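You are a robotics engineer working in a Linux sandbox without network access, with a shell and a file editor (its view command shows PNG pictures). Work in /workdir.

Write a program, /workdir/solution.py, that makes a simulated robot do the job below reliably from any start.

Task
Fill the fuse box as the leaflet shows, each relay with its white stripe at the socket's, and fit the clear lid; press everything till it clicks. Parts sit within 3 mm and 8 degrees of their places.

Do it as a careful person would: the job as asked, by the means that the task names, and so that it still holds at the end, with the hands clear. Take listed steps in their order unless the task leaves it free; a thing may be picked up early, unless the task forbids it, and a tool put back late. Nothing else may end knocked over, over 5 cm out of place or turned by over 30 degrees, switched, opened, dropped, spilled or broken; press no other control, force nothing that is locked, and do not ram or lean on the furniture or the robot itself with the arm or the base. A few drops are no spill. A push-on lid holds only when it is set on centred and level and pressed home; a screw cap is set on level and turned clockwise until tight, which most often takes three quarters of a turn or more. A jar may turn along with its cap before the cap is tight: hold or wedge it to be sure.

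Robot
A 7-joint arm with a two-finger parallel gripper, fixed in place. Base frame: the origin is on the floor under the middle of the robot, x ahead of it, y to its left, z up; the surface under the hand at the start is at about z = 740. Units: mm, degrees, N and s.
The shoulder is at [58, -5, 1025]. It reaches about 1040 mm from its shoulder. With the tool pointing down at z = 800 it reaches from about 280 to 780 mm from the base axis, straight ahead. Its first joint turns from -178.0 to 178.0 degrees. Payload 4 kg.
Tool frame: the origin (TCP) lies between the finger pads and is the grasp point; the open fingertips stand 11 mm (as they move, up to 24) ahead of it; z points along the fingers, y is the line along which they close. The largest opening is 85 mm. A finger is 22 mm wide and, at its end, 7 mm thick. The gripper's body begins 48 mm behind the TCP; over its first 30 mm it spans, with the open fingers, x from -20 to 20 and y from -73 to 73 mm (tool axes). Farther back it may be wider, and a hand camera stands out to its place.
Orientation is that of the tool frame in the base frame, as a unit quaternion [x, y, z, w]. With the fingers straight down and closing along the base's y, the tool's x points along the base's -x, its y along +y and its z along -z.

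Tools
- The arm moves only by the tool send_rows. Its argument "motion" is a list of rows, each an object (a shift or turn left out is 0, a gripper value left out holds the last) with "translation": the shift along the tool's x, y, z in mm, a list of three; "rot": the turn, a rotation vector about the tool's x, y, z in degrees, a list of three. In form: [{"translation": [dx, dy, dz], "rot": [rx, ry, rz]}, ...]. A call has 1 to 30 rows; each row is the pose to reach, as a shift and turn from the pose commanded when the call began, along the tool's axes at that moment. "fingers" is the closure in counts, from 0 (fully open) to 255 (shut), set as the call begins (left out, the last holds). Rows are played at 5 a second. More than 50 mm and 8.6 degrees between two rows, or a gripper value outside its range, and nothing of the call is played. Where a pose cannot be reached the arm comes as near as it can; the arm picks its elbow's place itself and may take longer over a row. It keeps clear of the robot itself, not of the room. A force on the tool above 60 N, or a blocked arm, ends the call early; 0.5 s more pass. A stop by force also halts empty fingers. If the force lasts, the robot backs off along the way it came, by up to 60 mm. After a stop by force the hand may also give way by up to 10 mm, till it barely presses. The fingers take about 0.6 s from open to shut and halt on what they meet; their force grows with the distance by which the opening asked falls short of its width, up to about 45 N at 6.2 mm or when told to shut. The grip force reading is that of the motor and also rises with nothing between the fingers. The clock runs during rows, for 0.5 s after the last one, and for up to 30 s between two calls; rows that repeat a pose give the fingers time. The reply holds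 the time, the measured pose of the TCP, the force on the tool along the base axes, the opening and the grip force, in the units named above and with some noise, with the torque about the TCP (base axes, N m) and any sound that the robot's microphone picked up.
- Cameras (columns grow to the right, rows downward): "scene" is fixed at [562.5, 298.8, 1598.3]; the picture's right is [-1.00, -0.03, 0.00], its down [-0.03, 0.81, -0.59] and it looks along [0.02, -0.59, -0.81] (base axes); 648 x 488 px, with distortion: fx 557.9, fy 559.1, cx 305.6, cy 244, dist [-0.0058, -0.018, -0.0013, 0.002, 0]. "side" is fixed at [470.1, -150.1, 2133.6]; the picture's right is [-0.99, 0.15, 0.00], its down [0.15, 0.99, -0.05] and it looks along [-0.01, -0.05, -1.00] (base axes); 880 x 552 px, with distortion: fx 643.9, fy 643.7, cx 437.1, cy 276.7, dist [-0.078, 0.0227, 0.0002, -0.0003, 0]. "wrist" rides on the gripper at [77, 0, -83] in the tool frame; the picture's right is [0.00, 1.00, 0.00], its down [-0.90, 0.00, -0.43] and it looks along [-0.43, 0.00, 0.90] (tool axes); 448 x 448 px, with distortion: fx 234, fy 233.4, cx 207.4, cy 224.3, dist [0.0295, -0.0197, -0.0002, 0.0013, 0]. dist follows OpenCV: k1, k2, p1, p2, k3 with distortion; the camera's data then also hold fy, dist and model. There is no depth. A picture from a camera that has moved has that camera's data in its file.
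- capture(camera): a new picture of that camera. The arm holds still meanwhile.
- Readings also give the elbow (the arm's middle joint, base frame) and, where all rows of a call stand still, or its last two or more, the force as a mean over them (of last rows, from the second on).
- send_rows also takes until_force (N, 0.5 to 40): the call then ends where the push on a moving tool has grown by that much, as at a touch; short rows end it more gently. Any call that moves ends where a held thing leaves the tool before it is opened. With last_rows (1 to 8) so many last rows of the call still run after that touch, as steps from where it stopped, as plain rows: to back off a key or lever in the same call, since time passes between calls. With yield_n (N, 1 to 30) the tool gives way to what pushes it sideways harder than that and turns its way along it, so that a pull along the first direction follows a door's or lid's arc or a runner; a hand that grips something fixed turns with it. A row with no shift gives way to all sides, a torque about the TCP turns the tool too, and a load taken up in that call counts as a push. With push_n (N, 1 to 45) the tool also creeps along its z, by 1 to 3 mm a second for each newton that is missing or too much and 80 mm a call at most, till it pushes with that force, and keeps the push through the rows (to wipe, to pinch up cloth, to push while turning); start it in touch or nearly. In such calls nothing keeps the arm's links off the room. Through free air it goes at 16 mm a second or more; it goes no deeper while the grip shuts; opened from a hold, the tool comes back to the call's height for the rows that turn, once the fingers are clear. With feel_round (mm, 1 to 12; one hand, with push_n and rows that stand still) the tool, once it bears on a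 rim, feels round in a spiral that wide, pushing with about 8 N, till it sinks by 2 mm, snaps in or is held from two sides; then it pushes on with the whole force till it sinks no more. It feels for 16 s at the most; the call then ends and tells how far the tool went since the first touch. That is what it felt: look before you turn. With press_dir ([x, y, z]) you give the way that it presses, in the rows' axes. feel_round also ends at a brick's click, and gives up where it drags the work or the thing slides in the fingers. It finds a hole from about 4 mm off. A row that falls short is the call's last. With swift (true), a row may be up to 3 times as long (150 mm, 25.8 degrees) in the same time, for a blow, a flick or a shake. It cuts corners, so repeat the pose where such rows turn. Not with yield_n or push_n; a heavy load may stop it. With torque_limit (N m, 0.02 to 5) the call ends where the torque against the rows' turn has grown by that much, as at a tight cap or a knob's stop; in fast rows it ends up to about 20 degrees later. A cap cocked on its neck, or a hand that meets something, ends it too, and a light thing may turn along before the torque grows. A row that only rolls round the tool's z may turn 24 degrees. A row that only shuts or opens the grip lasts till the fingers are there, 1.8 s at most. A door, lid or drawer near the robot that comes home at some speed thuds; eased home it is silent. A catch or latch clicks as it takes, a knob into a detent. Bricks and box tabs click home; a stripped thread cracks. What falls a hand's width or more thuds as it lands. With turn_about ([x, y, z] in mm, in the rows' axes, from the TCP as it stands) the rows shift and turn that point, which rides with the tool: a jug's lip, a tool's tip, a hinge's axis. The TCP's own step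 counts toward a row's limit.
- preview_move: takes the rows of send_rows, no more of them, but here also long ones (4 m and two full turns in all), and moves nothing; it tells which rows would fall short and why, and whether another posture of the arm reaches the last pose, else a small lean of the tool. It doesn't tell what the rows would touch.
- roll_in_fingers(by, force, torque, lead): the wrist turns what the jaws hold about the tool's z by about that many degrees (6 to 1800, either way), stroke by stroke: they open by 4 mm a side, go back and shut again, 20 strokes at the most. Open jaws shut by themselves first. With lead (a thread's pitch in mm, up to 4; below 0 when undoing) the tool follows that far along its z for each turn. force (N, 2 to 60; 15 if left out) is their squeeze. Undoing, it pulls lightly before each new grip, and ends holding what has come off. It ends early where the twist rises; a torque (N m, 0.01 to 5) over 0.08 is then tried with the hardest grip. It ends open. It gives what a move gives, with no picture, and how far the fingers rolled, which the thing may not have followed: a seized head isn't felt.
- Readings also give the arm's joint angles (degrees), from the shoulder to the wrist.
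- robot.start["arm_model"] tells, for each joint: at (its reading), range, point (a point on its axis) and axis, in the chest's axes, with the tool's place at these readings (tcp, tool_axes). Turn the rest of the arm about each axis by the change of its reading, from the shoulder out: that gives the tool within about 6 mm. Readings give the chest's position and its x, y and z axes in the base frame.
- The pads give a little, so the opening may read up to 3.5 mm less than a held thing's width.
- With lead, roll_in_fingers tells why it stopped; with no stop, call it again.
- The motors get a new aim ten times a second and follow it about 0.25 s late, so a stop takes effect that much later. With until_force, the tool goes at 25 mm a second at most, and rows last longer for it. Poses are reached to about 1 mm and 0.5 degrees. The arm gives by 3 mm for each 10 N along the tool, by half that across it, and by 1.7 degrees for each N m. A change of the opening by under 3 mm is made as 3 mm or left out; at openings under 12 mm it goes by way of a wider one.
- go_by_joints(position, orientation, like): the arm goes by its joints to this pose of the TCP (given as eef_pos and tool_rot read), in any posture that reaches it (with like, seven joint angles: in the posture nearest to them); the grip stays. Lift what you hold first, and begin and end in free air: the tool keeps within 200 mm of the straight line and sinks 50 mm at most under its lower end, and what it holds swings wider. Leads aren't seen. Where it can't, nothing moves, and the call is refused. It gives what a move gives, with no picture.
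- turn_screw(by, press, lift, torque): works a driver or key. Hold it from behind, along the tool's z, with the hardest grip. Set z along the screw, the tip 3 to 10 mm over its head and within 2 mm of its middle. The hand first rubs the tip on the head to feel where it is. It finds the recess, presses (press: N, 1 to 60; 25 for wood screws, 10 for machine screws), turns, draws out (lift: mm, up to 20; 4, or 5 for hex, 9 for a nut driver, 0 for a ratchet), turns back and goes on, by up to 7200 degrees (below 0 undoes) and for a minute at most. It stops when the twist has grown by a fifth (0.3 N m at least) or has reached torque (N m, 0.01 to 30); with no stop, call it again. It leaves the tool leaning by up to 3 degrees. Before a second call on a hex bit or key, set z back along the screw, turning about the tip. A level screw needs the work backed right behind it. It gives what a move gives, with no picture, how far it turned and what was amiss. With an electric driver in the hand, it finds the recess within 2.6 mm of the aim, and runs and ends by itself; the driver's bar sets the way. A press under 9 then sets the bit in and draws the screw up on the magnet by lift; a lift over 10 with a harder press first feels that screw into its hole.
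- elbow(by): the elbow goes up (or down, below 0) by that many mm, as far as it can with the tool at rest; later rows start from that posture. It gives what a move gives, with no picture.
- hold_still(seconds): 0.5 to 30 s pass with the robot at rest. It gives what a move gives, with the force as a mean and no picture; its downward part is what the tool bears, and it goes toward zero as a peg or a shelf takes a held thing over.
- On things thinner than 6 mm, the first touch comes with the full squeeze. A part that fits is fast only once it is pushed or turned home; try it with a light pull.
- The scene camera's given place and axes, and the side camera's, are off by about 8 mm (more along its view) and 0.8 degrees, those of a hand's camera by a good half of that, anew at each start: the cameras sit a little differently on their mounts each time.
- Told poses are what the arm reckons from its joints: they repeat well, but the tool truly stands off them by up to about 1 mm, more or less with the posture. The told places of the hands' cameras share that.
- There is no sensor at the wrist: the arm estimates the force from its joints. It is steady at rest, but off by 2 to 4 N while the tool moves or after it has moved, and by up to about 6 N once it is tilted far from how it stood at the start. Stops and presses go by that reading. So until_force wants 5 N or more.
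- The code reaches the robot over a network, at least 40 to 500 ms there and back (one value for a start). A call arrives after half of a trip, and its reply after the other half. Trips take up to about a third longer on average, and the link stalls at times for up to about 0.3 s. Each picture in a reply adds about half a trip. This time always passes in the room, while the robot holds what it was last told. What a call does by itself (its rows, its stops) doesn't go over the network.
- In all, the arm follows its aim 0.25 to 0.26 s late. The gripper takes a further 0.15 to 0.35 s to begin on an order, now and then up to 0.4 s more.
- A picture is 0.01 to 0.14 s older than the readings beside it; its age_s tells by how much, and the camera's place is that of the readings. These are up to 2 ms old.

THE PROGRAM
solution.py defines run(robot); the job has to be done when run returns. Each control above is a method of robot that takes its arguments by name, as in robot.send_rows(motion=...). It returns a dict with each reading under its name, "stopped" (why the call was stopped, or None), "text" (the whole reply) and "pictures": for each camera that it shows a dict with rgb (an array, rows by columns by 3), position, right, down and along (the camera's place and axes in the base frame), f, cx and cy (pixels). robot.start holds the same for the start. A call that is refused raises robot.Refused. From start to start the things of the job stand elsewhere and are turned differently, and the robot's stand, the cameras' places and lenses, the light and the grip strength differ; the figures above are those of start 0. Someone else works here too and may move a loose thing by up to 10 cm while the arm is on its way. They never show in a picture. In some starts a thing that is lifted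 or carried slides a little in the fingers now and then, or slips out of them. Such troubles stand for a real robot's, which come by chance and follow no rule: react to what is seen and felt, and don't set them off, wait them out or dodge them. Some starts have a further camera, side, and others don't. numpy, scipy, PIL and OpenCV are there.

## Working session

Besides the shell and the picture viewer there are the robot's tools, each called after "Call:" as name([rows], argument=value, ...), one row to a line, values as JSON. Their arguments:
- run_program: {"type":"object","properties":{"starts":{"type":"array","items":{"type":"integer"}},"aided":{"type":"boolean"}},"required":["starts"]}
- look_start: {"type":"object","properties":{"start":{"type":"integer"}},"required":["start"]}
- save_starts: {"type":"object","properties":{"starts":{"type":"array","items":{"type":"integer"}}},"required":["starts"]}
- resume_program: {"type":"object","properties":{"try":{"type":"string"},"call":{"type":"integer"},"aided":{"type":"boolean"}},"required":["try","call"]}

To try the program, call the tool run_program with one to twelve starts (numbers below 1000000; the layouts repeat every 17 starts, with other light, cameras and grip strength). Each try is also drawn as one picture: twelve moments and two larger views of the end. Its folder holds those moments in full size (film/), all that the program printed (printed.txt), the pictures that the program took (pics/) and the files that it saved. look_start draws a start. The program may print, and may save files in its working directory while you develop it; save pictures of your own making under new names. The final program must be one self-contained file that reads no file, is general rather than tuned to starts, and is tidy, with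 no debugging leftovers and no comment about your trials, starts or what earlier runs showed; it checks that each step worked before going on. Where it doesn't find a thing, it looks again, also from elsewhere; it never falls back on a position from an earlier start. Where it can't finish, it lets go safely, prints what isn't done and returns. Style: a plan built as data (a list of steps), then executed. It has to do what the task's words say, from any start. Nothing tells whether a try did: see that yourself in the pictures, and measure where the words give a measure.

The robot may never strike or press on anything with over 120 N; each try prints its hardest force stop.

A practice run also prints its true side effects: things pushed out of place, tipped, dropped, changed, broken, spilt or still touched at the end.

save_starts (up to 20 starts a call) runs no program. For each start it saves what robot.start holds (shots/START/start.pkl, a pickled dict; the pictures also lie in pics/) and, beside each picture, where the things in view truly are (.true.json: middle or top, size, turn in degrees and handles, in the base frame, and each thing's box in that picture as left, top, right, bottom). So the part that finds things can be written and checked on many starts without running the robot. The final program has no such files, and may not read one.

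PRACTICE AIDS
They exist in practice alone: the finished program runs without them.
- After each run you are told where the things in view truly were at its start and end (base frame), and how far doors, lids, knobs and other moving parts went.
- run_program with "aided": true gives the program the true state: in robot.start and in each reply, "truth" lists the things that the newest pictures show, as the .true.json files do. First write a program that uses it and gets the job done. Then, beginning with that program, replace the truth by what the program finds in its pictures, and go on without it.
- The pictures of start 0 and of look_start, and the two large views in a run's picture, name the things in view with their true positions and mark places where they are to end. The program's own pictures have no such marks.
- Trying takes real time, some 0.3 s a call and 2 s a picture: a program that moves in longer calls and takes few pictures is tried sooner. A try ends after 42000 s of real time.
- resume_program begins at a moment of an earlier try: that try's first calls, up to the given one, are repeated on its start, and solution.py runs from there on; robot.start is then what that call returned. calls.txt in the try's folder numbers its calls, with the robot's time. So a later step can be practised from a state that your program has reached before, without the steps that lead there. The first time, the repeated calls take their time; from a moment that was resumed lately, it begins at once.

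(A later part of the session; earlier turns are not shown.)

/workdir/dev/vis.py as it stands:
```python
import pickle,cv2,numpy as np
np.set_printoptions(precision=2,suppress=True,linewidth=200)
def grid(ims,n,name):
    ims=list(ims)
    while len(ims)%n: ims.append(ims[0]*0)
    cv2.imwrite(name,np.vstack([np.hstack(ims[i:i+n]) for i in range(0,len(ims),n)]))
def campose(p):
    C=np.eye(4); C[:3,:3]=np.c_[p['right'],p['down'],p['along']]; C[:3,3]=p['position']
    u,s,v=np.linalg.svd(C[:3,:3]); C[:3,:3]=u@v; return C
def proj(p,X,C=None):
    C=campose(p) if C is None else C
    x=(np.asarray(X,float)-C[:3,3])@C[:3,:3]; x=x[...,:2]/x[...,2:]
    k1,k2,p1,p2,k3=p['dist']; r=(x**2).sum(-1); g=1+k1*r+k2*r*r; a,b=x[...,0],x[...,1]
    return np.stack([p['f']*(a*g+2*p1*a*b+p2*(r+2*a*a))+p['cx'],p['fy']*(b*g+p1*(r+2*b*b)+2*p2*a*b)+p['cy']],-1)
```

```bash
cd /workdir && ls -la . src dev && cat src/a_geometry.py src/b_arm.py
```

```text
.:
total 60
drwxr-xr-x 10 agent agent  4096 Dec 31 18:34 .
drwxr-xr-x 22 root  root   4096 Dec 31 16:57 ..
drwxr-xr-x  2 agent agent  4096 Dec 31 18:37 data
drwxr-xr-x  2 agent agent  4096 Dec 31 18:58 dev
drwxr-xr-x  2 agent agent  4096 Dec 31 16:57 pics
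drwxr-xr-x 16 agent agent  4096 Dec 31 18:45 runs
drwxr-xr-x 19 agent agent  4096 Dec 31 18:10 shots
-rw-r--r--  1 agent agent 19109 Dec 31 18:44 solution.py
drwxr-xr-x  2 agent agent  4096 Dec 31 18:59 src
drwxr-xr-x  3 agent agent  4096 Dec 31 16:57 start0
drwxr-xr-x  2 agent agent  4096 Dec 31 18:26 v

dev:
total 84764
drwxr-xr-x  2 agent agent     4096 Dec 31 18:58 .
drwxr-xr-x 10 agent agent     4096 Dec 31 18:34 ..
-rw-r--r--  1 agent agent     3111 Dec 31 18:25 ba.py
-rw-r--r--  1 agent agent     4063 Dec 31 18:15 base.py
-rw-r--r--  1 agent agent 86716386 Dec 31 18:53 box5.pkl
-rw-r--r--  1 agent agent      906 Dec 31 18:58 calib.pkl
-rw-r--r--  1 agent agent      869 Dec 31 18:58 calib.py
-rw-r--r--  1 agent agent     3611 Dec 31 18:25 cams5.pkl
-rw-r--r--  1 agent agent      604 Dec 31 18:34 crops.py
-rw-r--r--  1 agent agent     1246 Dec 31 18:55 dims.py
-rw-r--r--  1 agent agent     1272 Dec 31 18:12 e1.py
-rw-r--r--  1 agent agent     1878 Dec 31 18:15 e2.py
-rw-r--r--  1 agent agent     2932 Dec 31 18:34 e3.py
-rw-r--r--  1 agent agent     2685 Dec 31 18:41 e4.py
-rw-r--r--  1 agent agent     3724 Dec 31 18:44 e5.py
-rw-r--r--  1 agent agent     1309 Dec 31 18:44 head.py
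-rw-r--r--  1 agent agent     2099 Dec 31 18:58 lib.py
-rw-r--r--  1 agent agent      788 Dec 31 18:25 ortho.py
-rw-r--r--  1 agent agent     1501 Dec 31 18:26 ortho2.py
-rw-r--r--  1 agent agent     1052 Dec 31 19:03 t.py
-rw-r--r--  1 agent agent      749 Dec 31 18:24 vis.py

src:
total 44
drwxr-xr-x  2 agent agent  4096 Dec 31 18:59 .
drwxr-xr-x 10 agent agent  4096 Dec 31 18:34 ..
-rw-r--r--  1 agent agent  5308 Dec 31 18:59 a_geometry.py
-rw-r--r--  1 agent agent 10366 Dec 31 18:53 b_arm.py
-rw-r--r--  1 agent agent  7834 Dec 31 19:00 c_pictures.py
-rw-r--r--  1 agent agent  5655 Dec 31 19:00 d_things.py
import itertools
import math
from dataclasses import dataclass, field

import cv2
import numpy as np
from scipy.optimize import least_squares
from scipy.spatial.transform import Rotation

# ---------------------------------------------------------------- geometry

X, Y, Z = np.eye(3)
CORNERS = np.array(list(itertools.product((-1.0, 1.0), repeat=3)))


def frame(rotation=None, place=(0, 0, 0)):
    result = np.eye(4)
    if rotation is not None:
        result[:3, :3] = rotation
    result[:3, 3] = place
    return result


def shift(x=0.0, y=0.0, z=0.0):
    return frame(None, (x, y, z))


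def turn(axis, degrees):
    return frame(Rotation.from_rotvec(np.asarray(axis, float) * math.radians(degrees)).as_matrix())


def nudge(values):
    """Frames from rows of three shifts (mm) and a rotation vector (degrees)."""
    values = np.asarray(values, float)
    rows = values.reshape(-1, 6)
    result = np.tile(np.eye(4), (len(rows), 1, 1))
    result[:, :3, :3], result[:, :3, 3] = Rotation.from_rotvec(rows[:, 3:], degrees=True).as_matrix(), rows[:, :3]
    return result.reshape(values.shape[:-1] + (4, 4))


def inverse(pose):
    return frame(pose[:3, :3].T, -pose[:3, :3].T @ pose[:3, 3])


def apply(pose, points):
    return np.asarray(points, float) @ pose[:3, :3].T + pose[:3, 3]


def unit(vectors):
    return vectors / np.maximum(np.linalg.norm(vectors, axis=-1, keepdims=True), 1e-9)


def rotation_vector(pose):
    return Rotation.from_matrix(pose[:3, :3]).as_rotvec(degrees=True)


def apart(a, b):
    """Distance and angle between two poses."""
    step = inverse(a) @ b
    return np.linalg.norm(step[:3, 3]), np.linalg.norm(rotation_vector(step))


def between(a, b, share):
    step = inverse(a) @ b
    return a @ nudge(np.r_[step[:3, 3], rotation_vector(step)] * share)


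def angle(a, b):
    return math.degrees(math.acos(np.clip(unit(a) @ unit(b), -1, 1)))


def heading(vector):
    return math.degrees(math.atan2(vector[1], vector[0]))


class Solids:
    """A set of cuboids, each a frame and three half sizes."""

    def __init__(self, frames=(), halves=()):
        self.frames = np.array(frames, float).reshape(-1, 4, 4)
        self.halves = np.array(halves, float).reshape(-1, 3)

    @classmethod
    def spans(cls, *spans):
        """From rows (x0, x1, y0, y1, z0, z1)."""
        spans = np.array(spans, float).reshape(-1, 3, 2)
        return cls([frame(None, s.mean(1)) for s in spans], np.abs(spans[..., 1] - spans[..., 0]) / 2)

    def __len__(self):
        return len(self.halves)

    def __add__(self, other):
        return Solids(np.concatenate([self.frames, other.frames]), np.concatenate([self.halves, other.halves]))

    def __getitem__(self, index):
        return Solids(self.frames[index], self.halves[index])

    def at(self, pose):
        return Solids(pose @ self.frames, self.halves)

    def grown(self, margin):
        return Solids(self.frames, self.halves + margin)

    def corners(self):
        local = CORNERS * self.halves[:, None]
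        return np.einsum("nij,nkj->nki", self.frames[:, :3, :3], local) + self.frames[:, None, :3, 3]

    def depths(self, eye, rays):
        """How far along each ray (n, 3) from the eye each cuboid is met; inf for a miss."""
        origin = np.einsum("mji,mj->mi", self.frames[:, :3, :3], eye - self.frames[:, :3, 3])
        along = np.einsum("mji,nj->nmi", self.frames[:, :3, :3], rays)
        along = np.where(np.abs(along) < 1e-9, 1e-9, along)
        a, b = (-self.halves - origin) / along, (self.halves - origin) / along
        near, far = np.minimum(a, b).max(-1), np.maximum(a, b).min(-1)
        return np.where((near <= far) & (near > 0), near, np.inf)

    def hide(self, eye, points):
        """Which points these cuboids hide from the eye."""
        if not len(self):
            return np.zeros(len(points), bool)
        return self.depths(eye, points - eye).min(1) < 1

    def gap(self, other, poses=None, enough=40.0):
        """The least clearance to the other set (below 0: overlap), for each pose of this one."""
        poses = np.eye(4)[None] if poses is None else np.asarray(poses).reshape(-1, 4, 4)
        result = np.full(len(poses), enough)
        if not len(self) or not len(other):
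            return result
        mine = poses[:, None] @ self.frames
        offset = np.einsum("oji,phoj->phoi", other.frames[:, :3, :3], mine[:, :, None, :3, 3] - other.frames[:, :3, 3])
        rough = np.linalg.norm(np.maximum(np.abs(offset) - other.halves, 0), axis=-1)
        p, h, o = np.nonzero(rough - np.linalg.norm(self.halves, axis=1)[:, None] < enough)
        if len(p):
            t, a, b = offset[p, h, o], self.halves[h], other.halves[o]
            axes = np.einsum("nji,njk->nki", other.frames[o, :3, :3], mine[p, h, :3, :3])
            crossed = np.cross(axes[:, :, None], np.eye(3)[None, None]).reshape(-1, 9, 3)
            lines = unit(np.concatenate([axes, np.broadcast_to(np.eye(3), axes.shape), crossed], 1))
            gaps = (np.abs(np.einsum("nli,ni->nl", lines, t)) - np.einsum("nli,ni->nl", np.abs(lines), b)
                    - np.einsum("nlk,nk->nl", np.abs(lines @ axes.transpose(0, 2, 1)), a))
            gaps[np.linalg.norm(lines, axis=-1) < 0.5] = -np.inf
            np.minimum.at(result, p, gaps.max(1))
        return result


# ---------------------------------------------------------------- the arm

DOWN = turn(Y, 180)
CAMERA = frame([[0, -0.9028, -0.43], [1, 0, 0], [0, -0.43, 0.9028]], (77, 0, -83))
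FULL_OPENING = 85.0
FINGER_HALF_WIDTH = 11.0


class Trouble(Exception):
    """Something did not go as planned; the message says what."""


def tip_depth(opening):
    """How far the fingertips stand ahead of the TCP."""
    return math.sqrt(57.15 ** 2 - (opening / 2 - 5.4) ** 2) - 32.4


def pads(opening, down_to=None):
    """The two finger pads; with down_to, the room that they sweep as they close to that opening."""
    inner = opening if down_to is None else down_to
    tip, half = max(tip_depth(opening), tip_depth(inner)), FINGER_HALF_WIDTH
    return Solids.spans(*[(-half, half, s * inner / 2, s * (opening / 2 + 7), tip - 38, tip) for s in (-1, 1)])


def knuckles(opening):
    tip, side = tip_depth(opening), opening / 2
    return Solids.spans(*[span for s in (-1, 1) for span in (
        (-12, 12, s * (side + 2), s * (side + 15), tip - 38, tip - 18),
        (-20, 20, s * side, s * (side + 32), tip - 75, tip - 36))])


PALM = Solids.spans((-21, 21, -80, 80, -85, -44), (-21, 38, -80, 80, -85, -62))
HAND_BODY = Solids.spans(
    (-23, 23, -75, 75, -115, -46),
    (-41, 41, -41, 41, -145, -62),
    (-62, -35, -23, 23, -138, -82),
    (35, 110, -22, 22, -122, -68),
    (35, 94, -54, 54, -185, -135),
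    (-50, 50, -50, 50, -360, -140))


def hand(opening):
    return pads(opening) + knuckles(opening) + HAND_BODY


class Kinematics:
    """The arm as a ball shoulder, an elbow and a ball wrist."""

    SWIVELS = np.arange(-50.0, 51.0, 5.0)

    def __init__(self, start):
        model = start["arm_model"]
        points = np.array(model["point"])
        self.shoulder = np.r_[points[0, :2], points[1, 2]] + start["chest position"]
        self.upper = np.linalg.norm(points[3] - points[1])
        self.fore = np.linalg.norm(points[5] - points[3])
        self.tool = np.linalg.norm(model["tcp"] - points[5])
        self.low, self.high = np.array(model["range"]).T
        self.low[3] = 12.0

    def pose(self, q):
        return (frame(None, self.shoulder) @ turn(Z, q[0]) @ turn(Y, q[1]) @ shift(z=self.upper)
                @ turn(Z, -q[2]) @ turn(Y, q[3]) @ shift(z=self.fore)
                @ turn(Z, -q[4]) @ turn(Y, q[5]) @ turn(Z, 180 - q[6]) @ shift(z=self.tool))

    def joints(self, poses):
        """Joint angles (pose, swivel of the elbow, joint) and each solution's room to the limits."""
        poses = np.asarray(poses).reshape(-1, 4, 4)
        wrist = poses[:, :3, 3] - self.tool * poses[:, :3, 2] - self.shoulder
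        reach = np.linalg.norm(wrist, axis=1, keepdims=True)
        line = wrist / reach
        foot = (self.upper ** 2 - self.fore ** 2 + reach ** 2) / (2 * reach)
        height = np.sqrt(np.maximum(self.upper ** 2 - foot ** 2, 1e-3))
        up = unit(Z - line[:, 2:] * line)
        swivel = np.radians(self.SWIVELS)[:, None]
        out = np.cos(swivel) * up[:, None] + np.sin(swivel) * np.cross(line, up)[:, None]
        elbow = (foot * line)[:, None] + height[:, None] * out
        upper, fore = unit(elbow), unit(wrist[:, None] - elbow)
        hinge = np.cross(out, line[:, None])
        rest = np.stack([np.cross(hinge, fore), hinge, fore], -2) @ (poses[:, None, :3, :3] * (-1, -1, 1))
        q = np.degrees(np.stack([
            np.arctan2(upper[..., 1], upper[..., 0]),
            np.arccos(np.clip(upper[..., 2], -1, 1)),
            -np.arctan2(hinge[..., 2], -np.cross(hinge, upper)[..., 2]),
            np.arccos(np.clip((upper * fore).sum(-1), -1, 1)),
            -np.arctan2(rest[..., 1, 2], rest[..., 0, 2]),
            np.arccos(np.clip(rest[..., 2, 2], -1, 1)),
            -np.arctan2(rest[..., 2, 1], -rest[..., 2, 0])], -1))
        room = np.minimum(np.minimum(q - self.low, self.high - q).min(-1), q[..., 5] - 5)
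        return q, np.where(reach < self.upper + self.fore, room, -90.0)

    def strain(self, poses):
        """Per pose and swivel: 0 for an easy posture, growing towards the limits, inf beyond them."""
        q, room = self.joints(poses)
        cost = (self.SWIVELS / 30) ** 2 + (np.maximum(25 - room, 0) / 10) ** 2
        return q, np.where(room > 4, cost, np.inf)

    def ease(self, *stages):
        """The strain of the best posture that serves all stages; each stage lists one pose per candidate."""
        solved = [self.strain(poses) for poses in stages]
        cost = np.max([c for _, c in solved], 0)
        for (a, _), (b, _) in zip(solved, solved[1:]):
            cost[np.abs(a - b).max(-1) > 70] = np.inf
        return cost.min(1)

    def posture(self, *poses):
        """Joint angles at the first pose from which the following ones are best reached, or None."""
        q, cost = self.strain(poses)
        cost = cost.max(0)
        if len(poses) > 1:
            cost[np.abs(np.diff(q, axis=0)).max((0, 2)) > 70] = np.inf
        return q[0, cost.argmin()] if np.isfinite(cost.min()) else None


class Arm:
    """Moves and grips, and keeps the newest readings."""

    def __init__(self, robot):
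        self.robot = robot
        self.kinematics = Kinematics(robot.start)
        self.state = robot.start
        self.asked_opening = FULL_OPENING

    @property
    def pose(self):
        return frame(Rotation.from_quat(self.state["tool_rot"]).as_matrix(), self.state["eef_pos"])

    @property
    def opening(self):
        return self.state["opening"]

    @property
    def joints(self):
        return np.array(self.state["joint angles"])

    def send(self, steps, **options):
        """Plays steps given in the tool's frame, in one call."""
        motion = [{"translation": step[:3, 3].tolist(), "rot": rotation_vector(step).tolist()} for step in steps]
        try:
            self.state = self.robot.send_rows(motion=motion, **options)
        except self.robot.Refused as refusal:
            raise Trouble(f"a move was refused: {refusal}") from None
        return self.state["stopped"]

    def follow(self, path, step=45.0, swing=8.0, rest=1, **options):
        """Goes through the poses on straight lines; returns why it was stopped, or None."""
        rows, here = [], self.pose
        for pose in path:
            distance, degrees = apart(here, pose)
            count = max(1, math.ceil(max(distance / step, degrees / swing)))
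            rows += [between(here, pose, k / count) for k in range(1, count + 1)]
            here = pose
        rows += [here] * rest
        origin = self.pose
        for first in range(0, len(rows), 30):
            part = rows[first:first + 30]
            stopped = self.send([inverse(origin) @ row for row in part], **options)
            origin = part[-1]
            if stopped:
                return stopped
            if apart(self.pose, origin)[0] > 15:
                return "the arm fell short"
        return None

    def settle(self, goal, within=0.25):
        """Works off what is left of the way to the goal."""
        for _ in range(3):
            distance, degrees = apart(self.pose, goal)
            if distance <= within and degrees <= 2 * within:
                return
            self.follow([goal])

    def grip(self, opening):
        self.asked_opening = float(np.clip(opening, 0, FULL_OPENING))
        self.send([np.eye(4)] * 2, fingers=round(255 * (1 - self.asked_opening / FULL_OPENING)))

    def take_posture(self, pose, joints):
        try:
            self.state = self.robot.go_by_joints(
                position=pose[:3, 3].tolist(), like=joints.tolist(),
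                orientation=Rotation.from_matrix(pose[:3, :3]).as_quat().tolist())
        except self.robot.Refused as refusal:
            return str(refusal)
        return self.state["stopped"]

    def route(self, goal, joints, moving, obstacles, margin):
        """Poses along a way, straight in the joints or by raised points, that keeps the margin; or None."""
        start = self.pose

        def raised(pose, by):
            for inward in (0, 40, 80, 120):
                back = unit((self.kinematics.shoulder - pose[:3, 3]) * (1, 1, 0)) * inward
                higher = frame(None, back + (0, 0, by)) @ pose
                q = self.kinematics.posture(higher)
                if q is not None:
                    return [(higher, q)]
            return []

        def leg(a, b):
            count = max(2, math.ceil(np.abs(b[1] - a[1]).max() / 4), math.ceil(apart(a[0], b[0])[0] / 15))
            ends = [inverse(self.kinematics.pose(q)) @ pose for pose, q in (a, b)]
            return [self.kinematics.pose(a[1] + (b[1] - a[1]) * s) @ between(*ends, s)
                    for s in np.linspace(0, 1, count + 1)[1:]]

        least = min(margin, *(moving.gap(obstacles, [start, goal]) - 1))
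        for first, last in ((0, 0), (50, 0), (0, 50), (50, 50), (110, 50), (50, 110), (110, 110), (180, 180)):
            stops = ([(start, self.joints)] + (raised(start, first) if first else [])
                     + (raised(goal, last) if last else []) + [(goal, joints)])
            path = [pose for a, b in zip(stops, stops[1:]) for pose in leg(a, b)]
            if moving.gap(obstacles, path).min() >= least:
                return path
        return None

    def travel(self, goal, obstacles, load=Solids(), then=(), margin=20.0):
        """Goes to the goal through free air, in a posture that also serves the poses that follow."""
        joints = self.kinematics.posture(goal, *then)
        if joints is None:
            raise Trouble("a pose is out of reach")
        path = self.route(goal, joints, hand(self.opening) + load, obstacles, margin)
        if path is None:
            raise Trouble("there is no free way to a pose")
        rows, here = [], self.pose
        for pose, after in zip(path, path[1:] + [None]):
            distance, degrees = (np.inf, np.inf) if after is None else apart(here, after)
            if distance > 36 or degrees > 8:
                rows.append(pose)
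                here = pose
        stopped = self.follow(rows)
        if stopped and "force" in stopped:
            raise Trouble(stopped)
        if stopped or np.abs(self.joints - joints).max() > 15:
            stopped = self.take_posture(goal, joints) or None
        if stopped:
            raise Trouble(stopped)
        self.settle(goal, 1.5)
```

```bash
cd /workdir && cat src/c_pictures.py src/d_things.py dev/lib.py
```

```text
# ---------------------------------------------------------------- pictures

# Each paint's tint, as log(red / green) and log(blue / green), less that of the board.
TINTS = {"red": (0.95, 0.03), "pink": (0.26, 0.29), "blue": (-0.56, 0.58), "green": (-0.85, -0.34),
         "yellow": (0.0, -1.0), "orange": (0.45, -0.65), "grey": (-0.10, 0.18), "brass": (0.08, -0.6)}


def sample(image, pixels):
    """Interpolated values of an image at pixels (..., 2)."""
    flat = pixels.reshape(-1, 2).astype(np.float32)
    padded = np.resize(flat, (len(flat) // 1024 + 1, 1024, 2))
    values = cv2.remap(image, padded, None, cv2.INTER_LINEAR, borderMode=cv2.BORDER_REPLICATE)
    return values.reshape(-1, *image.shape[2:])[:len(flat)].reshape(pixels.shape[:-1] + image.shape[2:])


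def ramp(values, low, high):
    return np.clip((values - low) / (high - low), 0, 1)


def tint(rgb):
    logs = np.log(rgb + 8)
    return logs[..., ::2] - logs[..., 1:2]


class View:
    """One picture and the camera that took it."""

    def __init__(self, picture, board_tint=None):
        self.rgb = np.asarray(picture["rgb"], np.float32)
        self.focal = np.array([picture["f"], picture.get("fy", picture["f"])])
        self.centre = np.array([picture["cx"], picture["cy"]])
        self.dist = np.array(picture.get("dist", np.zeros(5)), float)
        axes = np.column_stack([picture["right"], picture["down"], picture["along"]])
        self.pose = frame(Rotation.from_matrix(axes).as_matrix(), picture["position"])
        self.board_tint = board_tint
        self.clear = np.zeros(self.rgb.shape[:2], np.float32)
        self.clear[3:-3, 3:-3] = 1
        self.paints = {}

    @property
    def eye(self):
        return self.pose[:3, 3]

    def pixels(self, points):
        """Where points, given in the camera's frame, lie in the picture."""
        depth = np.maximum(points[..., 2], 1.0)
        x, y = np.clip(points[..., 0] / depth, -1.3, 1.3), np.clip(points[..., 1] / depth, -1.3, 1.3)
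        k1, k2, p1, p2, k3 = self.dist
        r = x * x + y * y
        gain = 1 + r * (k1 + r * (k2 + r * k3))
        return np.stack([x * gain + 2 * p1 * x * y + p2 * (r + 2 * x * x),
                         y * gain + 2 * p2 * x * y + p1 * (r + 2 * y * y)], -1) * self.focal + self.centre

    def project(self, points):
        return self.pixels(apply(inverse(self.pose), points))

    def cover(self, solids):
        """Marks as hidden what lies behind these cuboids, given in the camera's frame."""
        for corners in solids.corners():
            outline = cv2.convexHull(np.round(self.pixels(corners)).astype(np.int32))
            cv2.fillConvexPoly(self.clear, outline, 0.0)

    def paint(self, colour):
        """For each pixel, from 0 to 1, how much it looks like that paint."""
        if colour not in self.paints:
            a, b = np.moveaxis(tint(cv2.GaussianBlur(self.rgb, (0, 0), 0.7)) - self.board_tint, -1, 0)
            wanted = complex(*TINTS[colour])
            ratio = (a + 1j * b) / wanted
            likeness = ramp(ratio.real, 0.3, 0.6) * ramp(np.abs(np.angle(ratio, deg=True)), 28, 18)
            if colour == "grey":
                likeness *= ramp(ratio.real, 2.2, 1.8)
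            self.paints[colour] = likeness.astype(np.float32)
        return self.paints[colour]

    def printed(self, colour):
        """The same for that paint together with the white labels and print on it."""
        if (colour, "printed") not in self.paints:
            either = np.maximum(self.paint(colour), self.paint("grey"))
            self.paints[colour, "printed"] = cv2.morphologyEx(either, cv2.MORPH_CLOSE, np.ones((5, 5), np.uint8))
        return self.paints[colour, "printed"]

    def find_edges(self, shape, seen, reach, colour=None, hiders=Solids()):
        """Looks across the edges of the shape, at the pose seen in the camera's frame, for the true ones.

        With a colour it looks only for the outline of that paint.
        """
        points, lines = apply(seen, shape.edge_points), shape.edge_lines @ seen[:3, :3].T
        pixels = self.pixels(points)
        along = self.pixels(points + lines) - pixels
        solids = shape.solids.at(seen)
        usable = (sample(self.clear, pixels) > 0.99) & (np.hypot(*along.T) > 0.15)
        usable &= ~(solids.grown(-0.15) + hiders.at(seen)).hide(np.zeros(3), points)
        aside = unit(np.cross(lines, points)) * 0.3
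        left, right = (solids.hide(np.zeros(3), 2 * (points + k * aside)) for k in (-1, 1))
        index = np.flatnonzero(usable & (left != right) if colour else usable)
        pixels, along = pixels[index], unit(along[index])
        across = along[:, ::-1] * (1, -1) * np.where(right[index], 1, -1)[:, None]
        steps = np.arange(-reach - 1, reach + 1.01, 0.25)
        line = pixels[:, None] + steps[:, None] * across[:, None]
        image = self.paint(colour) if colour else self.rgb
        profile = np.mean([sample(image, line + k * along[:, None]) for k in (-1.0, 0.0, 1.0)], 0)
        change = profile[:, 6:] - profile[:, :-6]
        slope = 150 * np.maximum(change, 0) if colour else np.linalg.norm(change, axis=-1)
        peak = (slope[:, 1:-1] >= slope[:, 2:]) & (slope[:, 1:-1] >= slope[:, :-2])
        merit = peak * slope[:, 1:-1] * np.exp(-(steps[4:-4] / reach) ** 2) * (sample(self.clear, line[:, 4:-4]) > 0.99)
        row, best = np.arange(len(index)), merit.argmax(1)
        before, strength, after = (slope[row, best + k] for k in range(3))
        offset = steps[4:-4][best] + 0.125 * (after - before) / np.maximum(2 * strength - before - after, 1e-3)
        weight = (merit[row, best] > 0) * strength ** 2 / (strength ** 2 + 25 ** 2)
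        return index, pixels + np.clip(offset, -reach, reach)[:, None] * across, across, weight


class Shape:
    """Cuboids and flat marks, with points along their edges."""

    def __init__(self, spans, marks=(), spacing=2.0):
        self.solids = Solids.spans(*spans)
        points, lines = [], []
        for span in np.array([*spans, *marks], float).reshape(-1, 3, 2):
            for axis, (low, high) in enumerate(span):
                count = round((high - low) / spacing)
                stations = [sorted({*limits}) for limits in span]
                stations[axis] = low + (np.arange(count) + 0.5) * (high - low) / max(count, 1)
                points += list(itertools.product(*stations))
                lines += [np.eye(3)[axis]] * (len(points) - len(lines))
        self.edge_points, self.edge_lines = np.array(points), np.array(lines)


def fit_edges(shape, views, relate, spread, passes, hiders=Solids()):
    """Fits values x so that the shape, at the poses relate(x) in the cameras' frames, meets the pictures' edges.

    A pass is a reach in pixels and a colour or None. Returns x and the share of the edges that is borne out.
    """
    x, prior = np.zeros(len(spread)), np.diag(1 / np.square(spread))
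    for reach, colour in passes:
        found = [view.find_edges(shape, seen, reach, colour, hiders) for view, seen in zip(views, relate(x))]
        weight = np.concatenate([match[3] for match in found])

        def misses(values):
            return np.concatenate([((view.pixels(apply(seen, shape.edge_points[index])) - pixels) * across).sum(1)
                                   for view, seen, (index, pixels, across, _) in zip(views, relate(values), found)])

        miss = misses(x)
        slopes = np.column_stack([(misses(x + 0.01 * step) - miss) / 0.01 for step in np.eye(len(x))])
        for _ in range(4):
            trust = weight / (1 + (miss / (0.3 * reach)) ** 2)
            step = np.linalg.solve(slopes.T * trust @ slopes + prior, slopes.T @ (trust * miss) + prior @ x)
            x, miss = x - step, miss - slopes @ step
    return x, (weight * np.exp(-miss ** 2)).sum() / max(len(weight), 20)


# ---------------------------------------------------------------- the things of the job

QUARTER_TURNS = [frame(matrix.round()) for matrix in Rotation.create_group("O").as_matrix()]


class Kind(Shape):
    """A kind of loose part. Its frame lies in the middle of its body, the first cuboid, with z to its top."""

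    def __init__(self, name, spans, marks=(), extras=(), spacing=2.0):
        super().__init__(spans, marks, spacing)
        self.name = name
        self.whole = self.solids + Solids.spans(*extras)
        self.half = self.solids.halves[0]
        points, normals, areas = [], [], []
        for axis, side in itertools.product(range(3), (-1, 1)):
            counts = np.maximum(np.round(self.half / spacing), 1).astype(int)
            stations = [(np.arange(n) + 0.5) / n * 2 * h - h for n, h in zip(counts, self.half)]
            stations[axis] = [side * self.half[axis]]
            face = list(itertools.product(*stations))
            points += face
            normals += [side * np.eye(3)[axis]] * len(face)
            areas += [4 * self.half.prod() / self.half[axis] / len(face)] * len(face)
        self.skin, self.normals, self.areas = np.array(points), np.array(normals), np.array(areas)


FUSE = Kind("fuse", [(-7, 7, -6, 6, -12, 12)], spacing=1.6)
RELAY = Kind("relay", [(-14, 14, -14, 14, -12.5, 12.5)], extras=[(-9.5, 9.5, -11.5, 9.5, -23.5, -12.5)], spacing=2.4)
LID = Kind("lid", [(-85, 85, -52, 52, -25, 25), (-22, 22, -7, 7, 25, 39)], spacing=6.0)
PINS = np.array([(x, y, z) for x, y in ((-8.5, 0), (8.5, 0), (0, 8.5), (0, -8)) for z in (-15, -18, -21)], float)
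LABEL = np.array([(x, y, 12) for x in (-3, 0, 3) for y in (-2.5, 0, 2.5)], float)
STRIPE = [(np.array([(x, -11.5, 12.5) for x in range(-8, 9, 4)]), Z, (1, -1, 1)),
          (np.array([(x, -14, 9.5) for x in range(-8, 9, 4)]), -Y, (1, 1, -1))]


def coverage(kind, colour, views, poses):
    """For each pose, how many pixels under the part show its paint less those that do not, and how many could.

    Faces that look sideways take on the table's tint, so there a missing paint counts for little.
    """
    strict = 0.15 + 0.85 * ramp(poses[:, 2, :3] @ kind.normals.T, 0.2, 0.7)
    score, most = np.zeros(len(poses)), np.zeros(len(poses))
    for view in views:
        seen = inverse(view.pose) @ poses
        points = kind.skin @ seen[:, :3, :3].transpose(0, 2, 1) + seen[:, None, :3, 3]
        facing = -(kind.normals @ seen[:, :3, :3].transpose(0, 2, 1) * points).sum(-1)
        pixels = view.pixels(points)
        area = np.maximum(facing, 0) * kind.areas * view.focal.prod() / np.maximum(points[..., 2], 30) ** 3
        area *= sample(view.clear, pixels)
        painted, printed = sample(view.paint(colour), pixels), sample(view.printed(colour), pixels)
        score += (area * (0.5 * painted + 0.5 * printed - strict * (1 - printed))).sum(1)
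        most += (area * np.maximum(strict, printed)).sum(1)
    return score, np.maximum(most, 1)


def search(kind, colour, views, poses, spread):
    """Improves the poses by trial, in ever finer steps; returns the few best."""
    chance = np.random.default_rng(0)
    for scale in 0.75 ** np.arange(9):
        steps = chance.normal(size=(len(poses), max(400 // len(poses), 6), 6)) * spread * scale
        steps[:, 0] = 0
        steps = nudge(steps)
        tries = steps @ poses[:, None]
        tries[..., :3, 3] = poses[:, None, :3, 3] + steps[..., :3, 3]
        scores = coverage(kind, colour, views, tries.reshape(-1, 4, 4))[0].reshape(len(poses), -1)
        order = np.argsort(-scores.max(1))[:max(len(poses) * 2 // 3, 6)]
        poses = tries[order, scores.argmax(1)[order]]
    return poses


def sharpen(kind, views, pose, spread=(3, 3, 3, 8, 8, 8), reaches=(3, 2, 1.5), hiders=Solids()):
    """Moves and turns the part, along the base's axes, until its edges meet those in the pictures."""
    centre, attitude = frame(None, pose[:3, 3]), frame(pose[:3, :3])
    x, support = fit_edges(kind, views, lambda x: [inverse(v.pose) @ centre @ nudge(x) @ attitude for v in views],
                           spread, [(reach, None) for reach in reaches], hiders.at(inverse(pose)))
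    return centre @ nudge(x) @ attitude, support


def relay_marks(colour, views, pose):
    """How well the pictures show the stripe and the pins where this pose has them."""
    stripe, pins = [], []
    for view in views:
        eye = apply(inverse(pose), view.eye)
        for points, normal, mirror in STRIPE:
            pixels = view.project(apply(pose, [points, points * mirror]))
            light = np.log(sample(view.rgb, pixels).min(-1) + 8)
            weight = max(unit(eye - points[2]) @ normal - 0.1, 0) * sample(view.clear, pixels).min(0)
            stripe.append((weight * np.clip((light[0] - light[1]) / 0.4, -1, 1)).mean())
        pixels = view.project(apply(pose, PINS))
        shown = ~RELAY.solids.hide(eye, PINS) * sample(view.clear, pixels)
        own = sample(view.paint(colour), pixels) * (colour != "grey")
        pins.append((shown * (sample(view.paint("brass"), pixels) * (1 - own) - 0.2 - 0.3 * own)).mean())
    return sum(stripe), 2 * sum(pins)


def fuse_marks(colour, views, pose):
    """How well the pictures show the label on the end where this pose has it, and none on the other."""
    score = 0.0
    for view, side in itertools.product(views, (-1, 1)):
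        pixels = view.project(apply(pose, LABEL * (1, 1, side)))
        facing = unit(apply(inverse(pose), view.eye) - 12 * side * Z)[2] * side
        score += side * max(facing - 0.15, 0) * (sample(view.clear, pixels) * (1 - 2 * sample(view.paint(colour), pixels))).mean()
    return score
import sys,glob,pickle,time,json; sys.path.insert(0,'/workdir/dev')
from vis import grid
for f in sorted(glob.glob('/workdir/src/*.py')): exec(compile(open(f).read(),f,'exec'))
np.set_printoptions(precision=2,suppress=True,linewidth=200)
def toolpose(l): return frame(Rotation.from_quat(l['tool_rot']).as_matrix(),l['eef_pos'])
def draw(view,items,scale=3,crop=None):
    im=(view.rgb*(0.6+0.4*view.clear[...,None]))[...,::-1].astype(np.uint8)
    im=cv2.resize(im,None,fx=scale,fy=scale,interpolation=cv2.INTER_CUBIC)
    for shape,pose,col in items:
        seen=inverse(view.pose)@pose
        idx=view.find_edges(shape,seen,1.5)[0]
        for u in view.pixels(apply(seen,shape.edge_points[idx])):
            cv2.circle(im,tuple(np.round((u+.5)*scale-.5).astype(int).tolist()),0 if scale<3 else 1,col,-1)
    if crop is not None:
        c,r=crop; u=(view.project(c)+.5)*scale
        im=cv2.getRectSubPix(im,(int(2*r*scale),)*2,tuple(map(float,u)))
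    return im
def handmask(op): return pads(op).grown(0.5)+knuckles(op)+PALM
def load(s):
    if s=='5b': log=[l for l in pickle.load(open('runs/004_start5/log.pkl','rb')) if l['tag']=='box']; B,th,_=pickle.load(open('data/5.pkl','rb'))
    else: B,th,log=pickle.load(open(f'data/{s}.pkl','rb'))
    views=[View(l['pictures']['wrist']) for l in log]
    off=np.mean([v.eye-(toolpose(l)@CAMERA)[:3,3] for v,l in zip(views,log)],0)
    G=np.array([(x,y,0) for x in range(-100,101,10) for y in (-120,-100,85,100)],float)
    for v,l in zip(views,log): v.pose[:3,3]-=off; v.tag=l['tag']; v.log=l; v.cover(handmask(l['opening']).at(inverse(CAMERA)))
    t=np.median(tint(sample(views[0].rgb,views[0].project(apply(B,G)))),0)
    for v in views: v.board_tint=t
    return B,th,views,off
def loadc(s):
    B,th,views,off=load(s); x=pickle.load(open('dev/calib.pkl','rb'))[s]; M=nudge(x[4:])
    for v in views:
        v.pose=v.pose@M; v.clear[3:-3,3:-3]=1; v.cover(handmask(v.log['opening']).at(inverse(CAMERA@M)))
    for t in th: t['views']=[v for v in views if v.tag==t['name']+str(t['centre'])]
    return B@nudge(np.r_[x[:3],0,0,x[3]]),th,views
```

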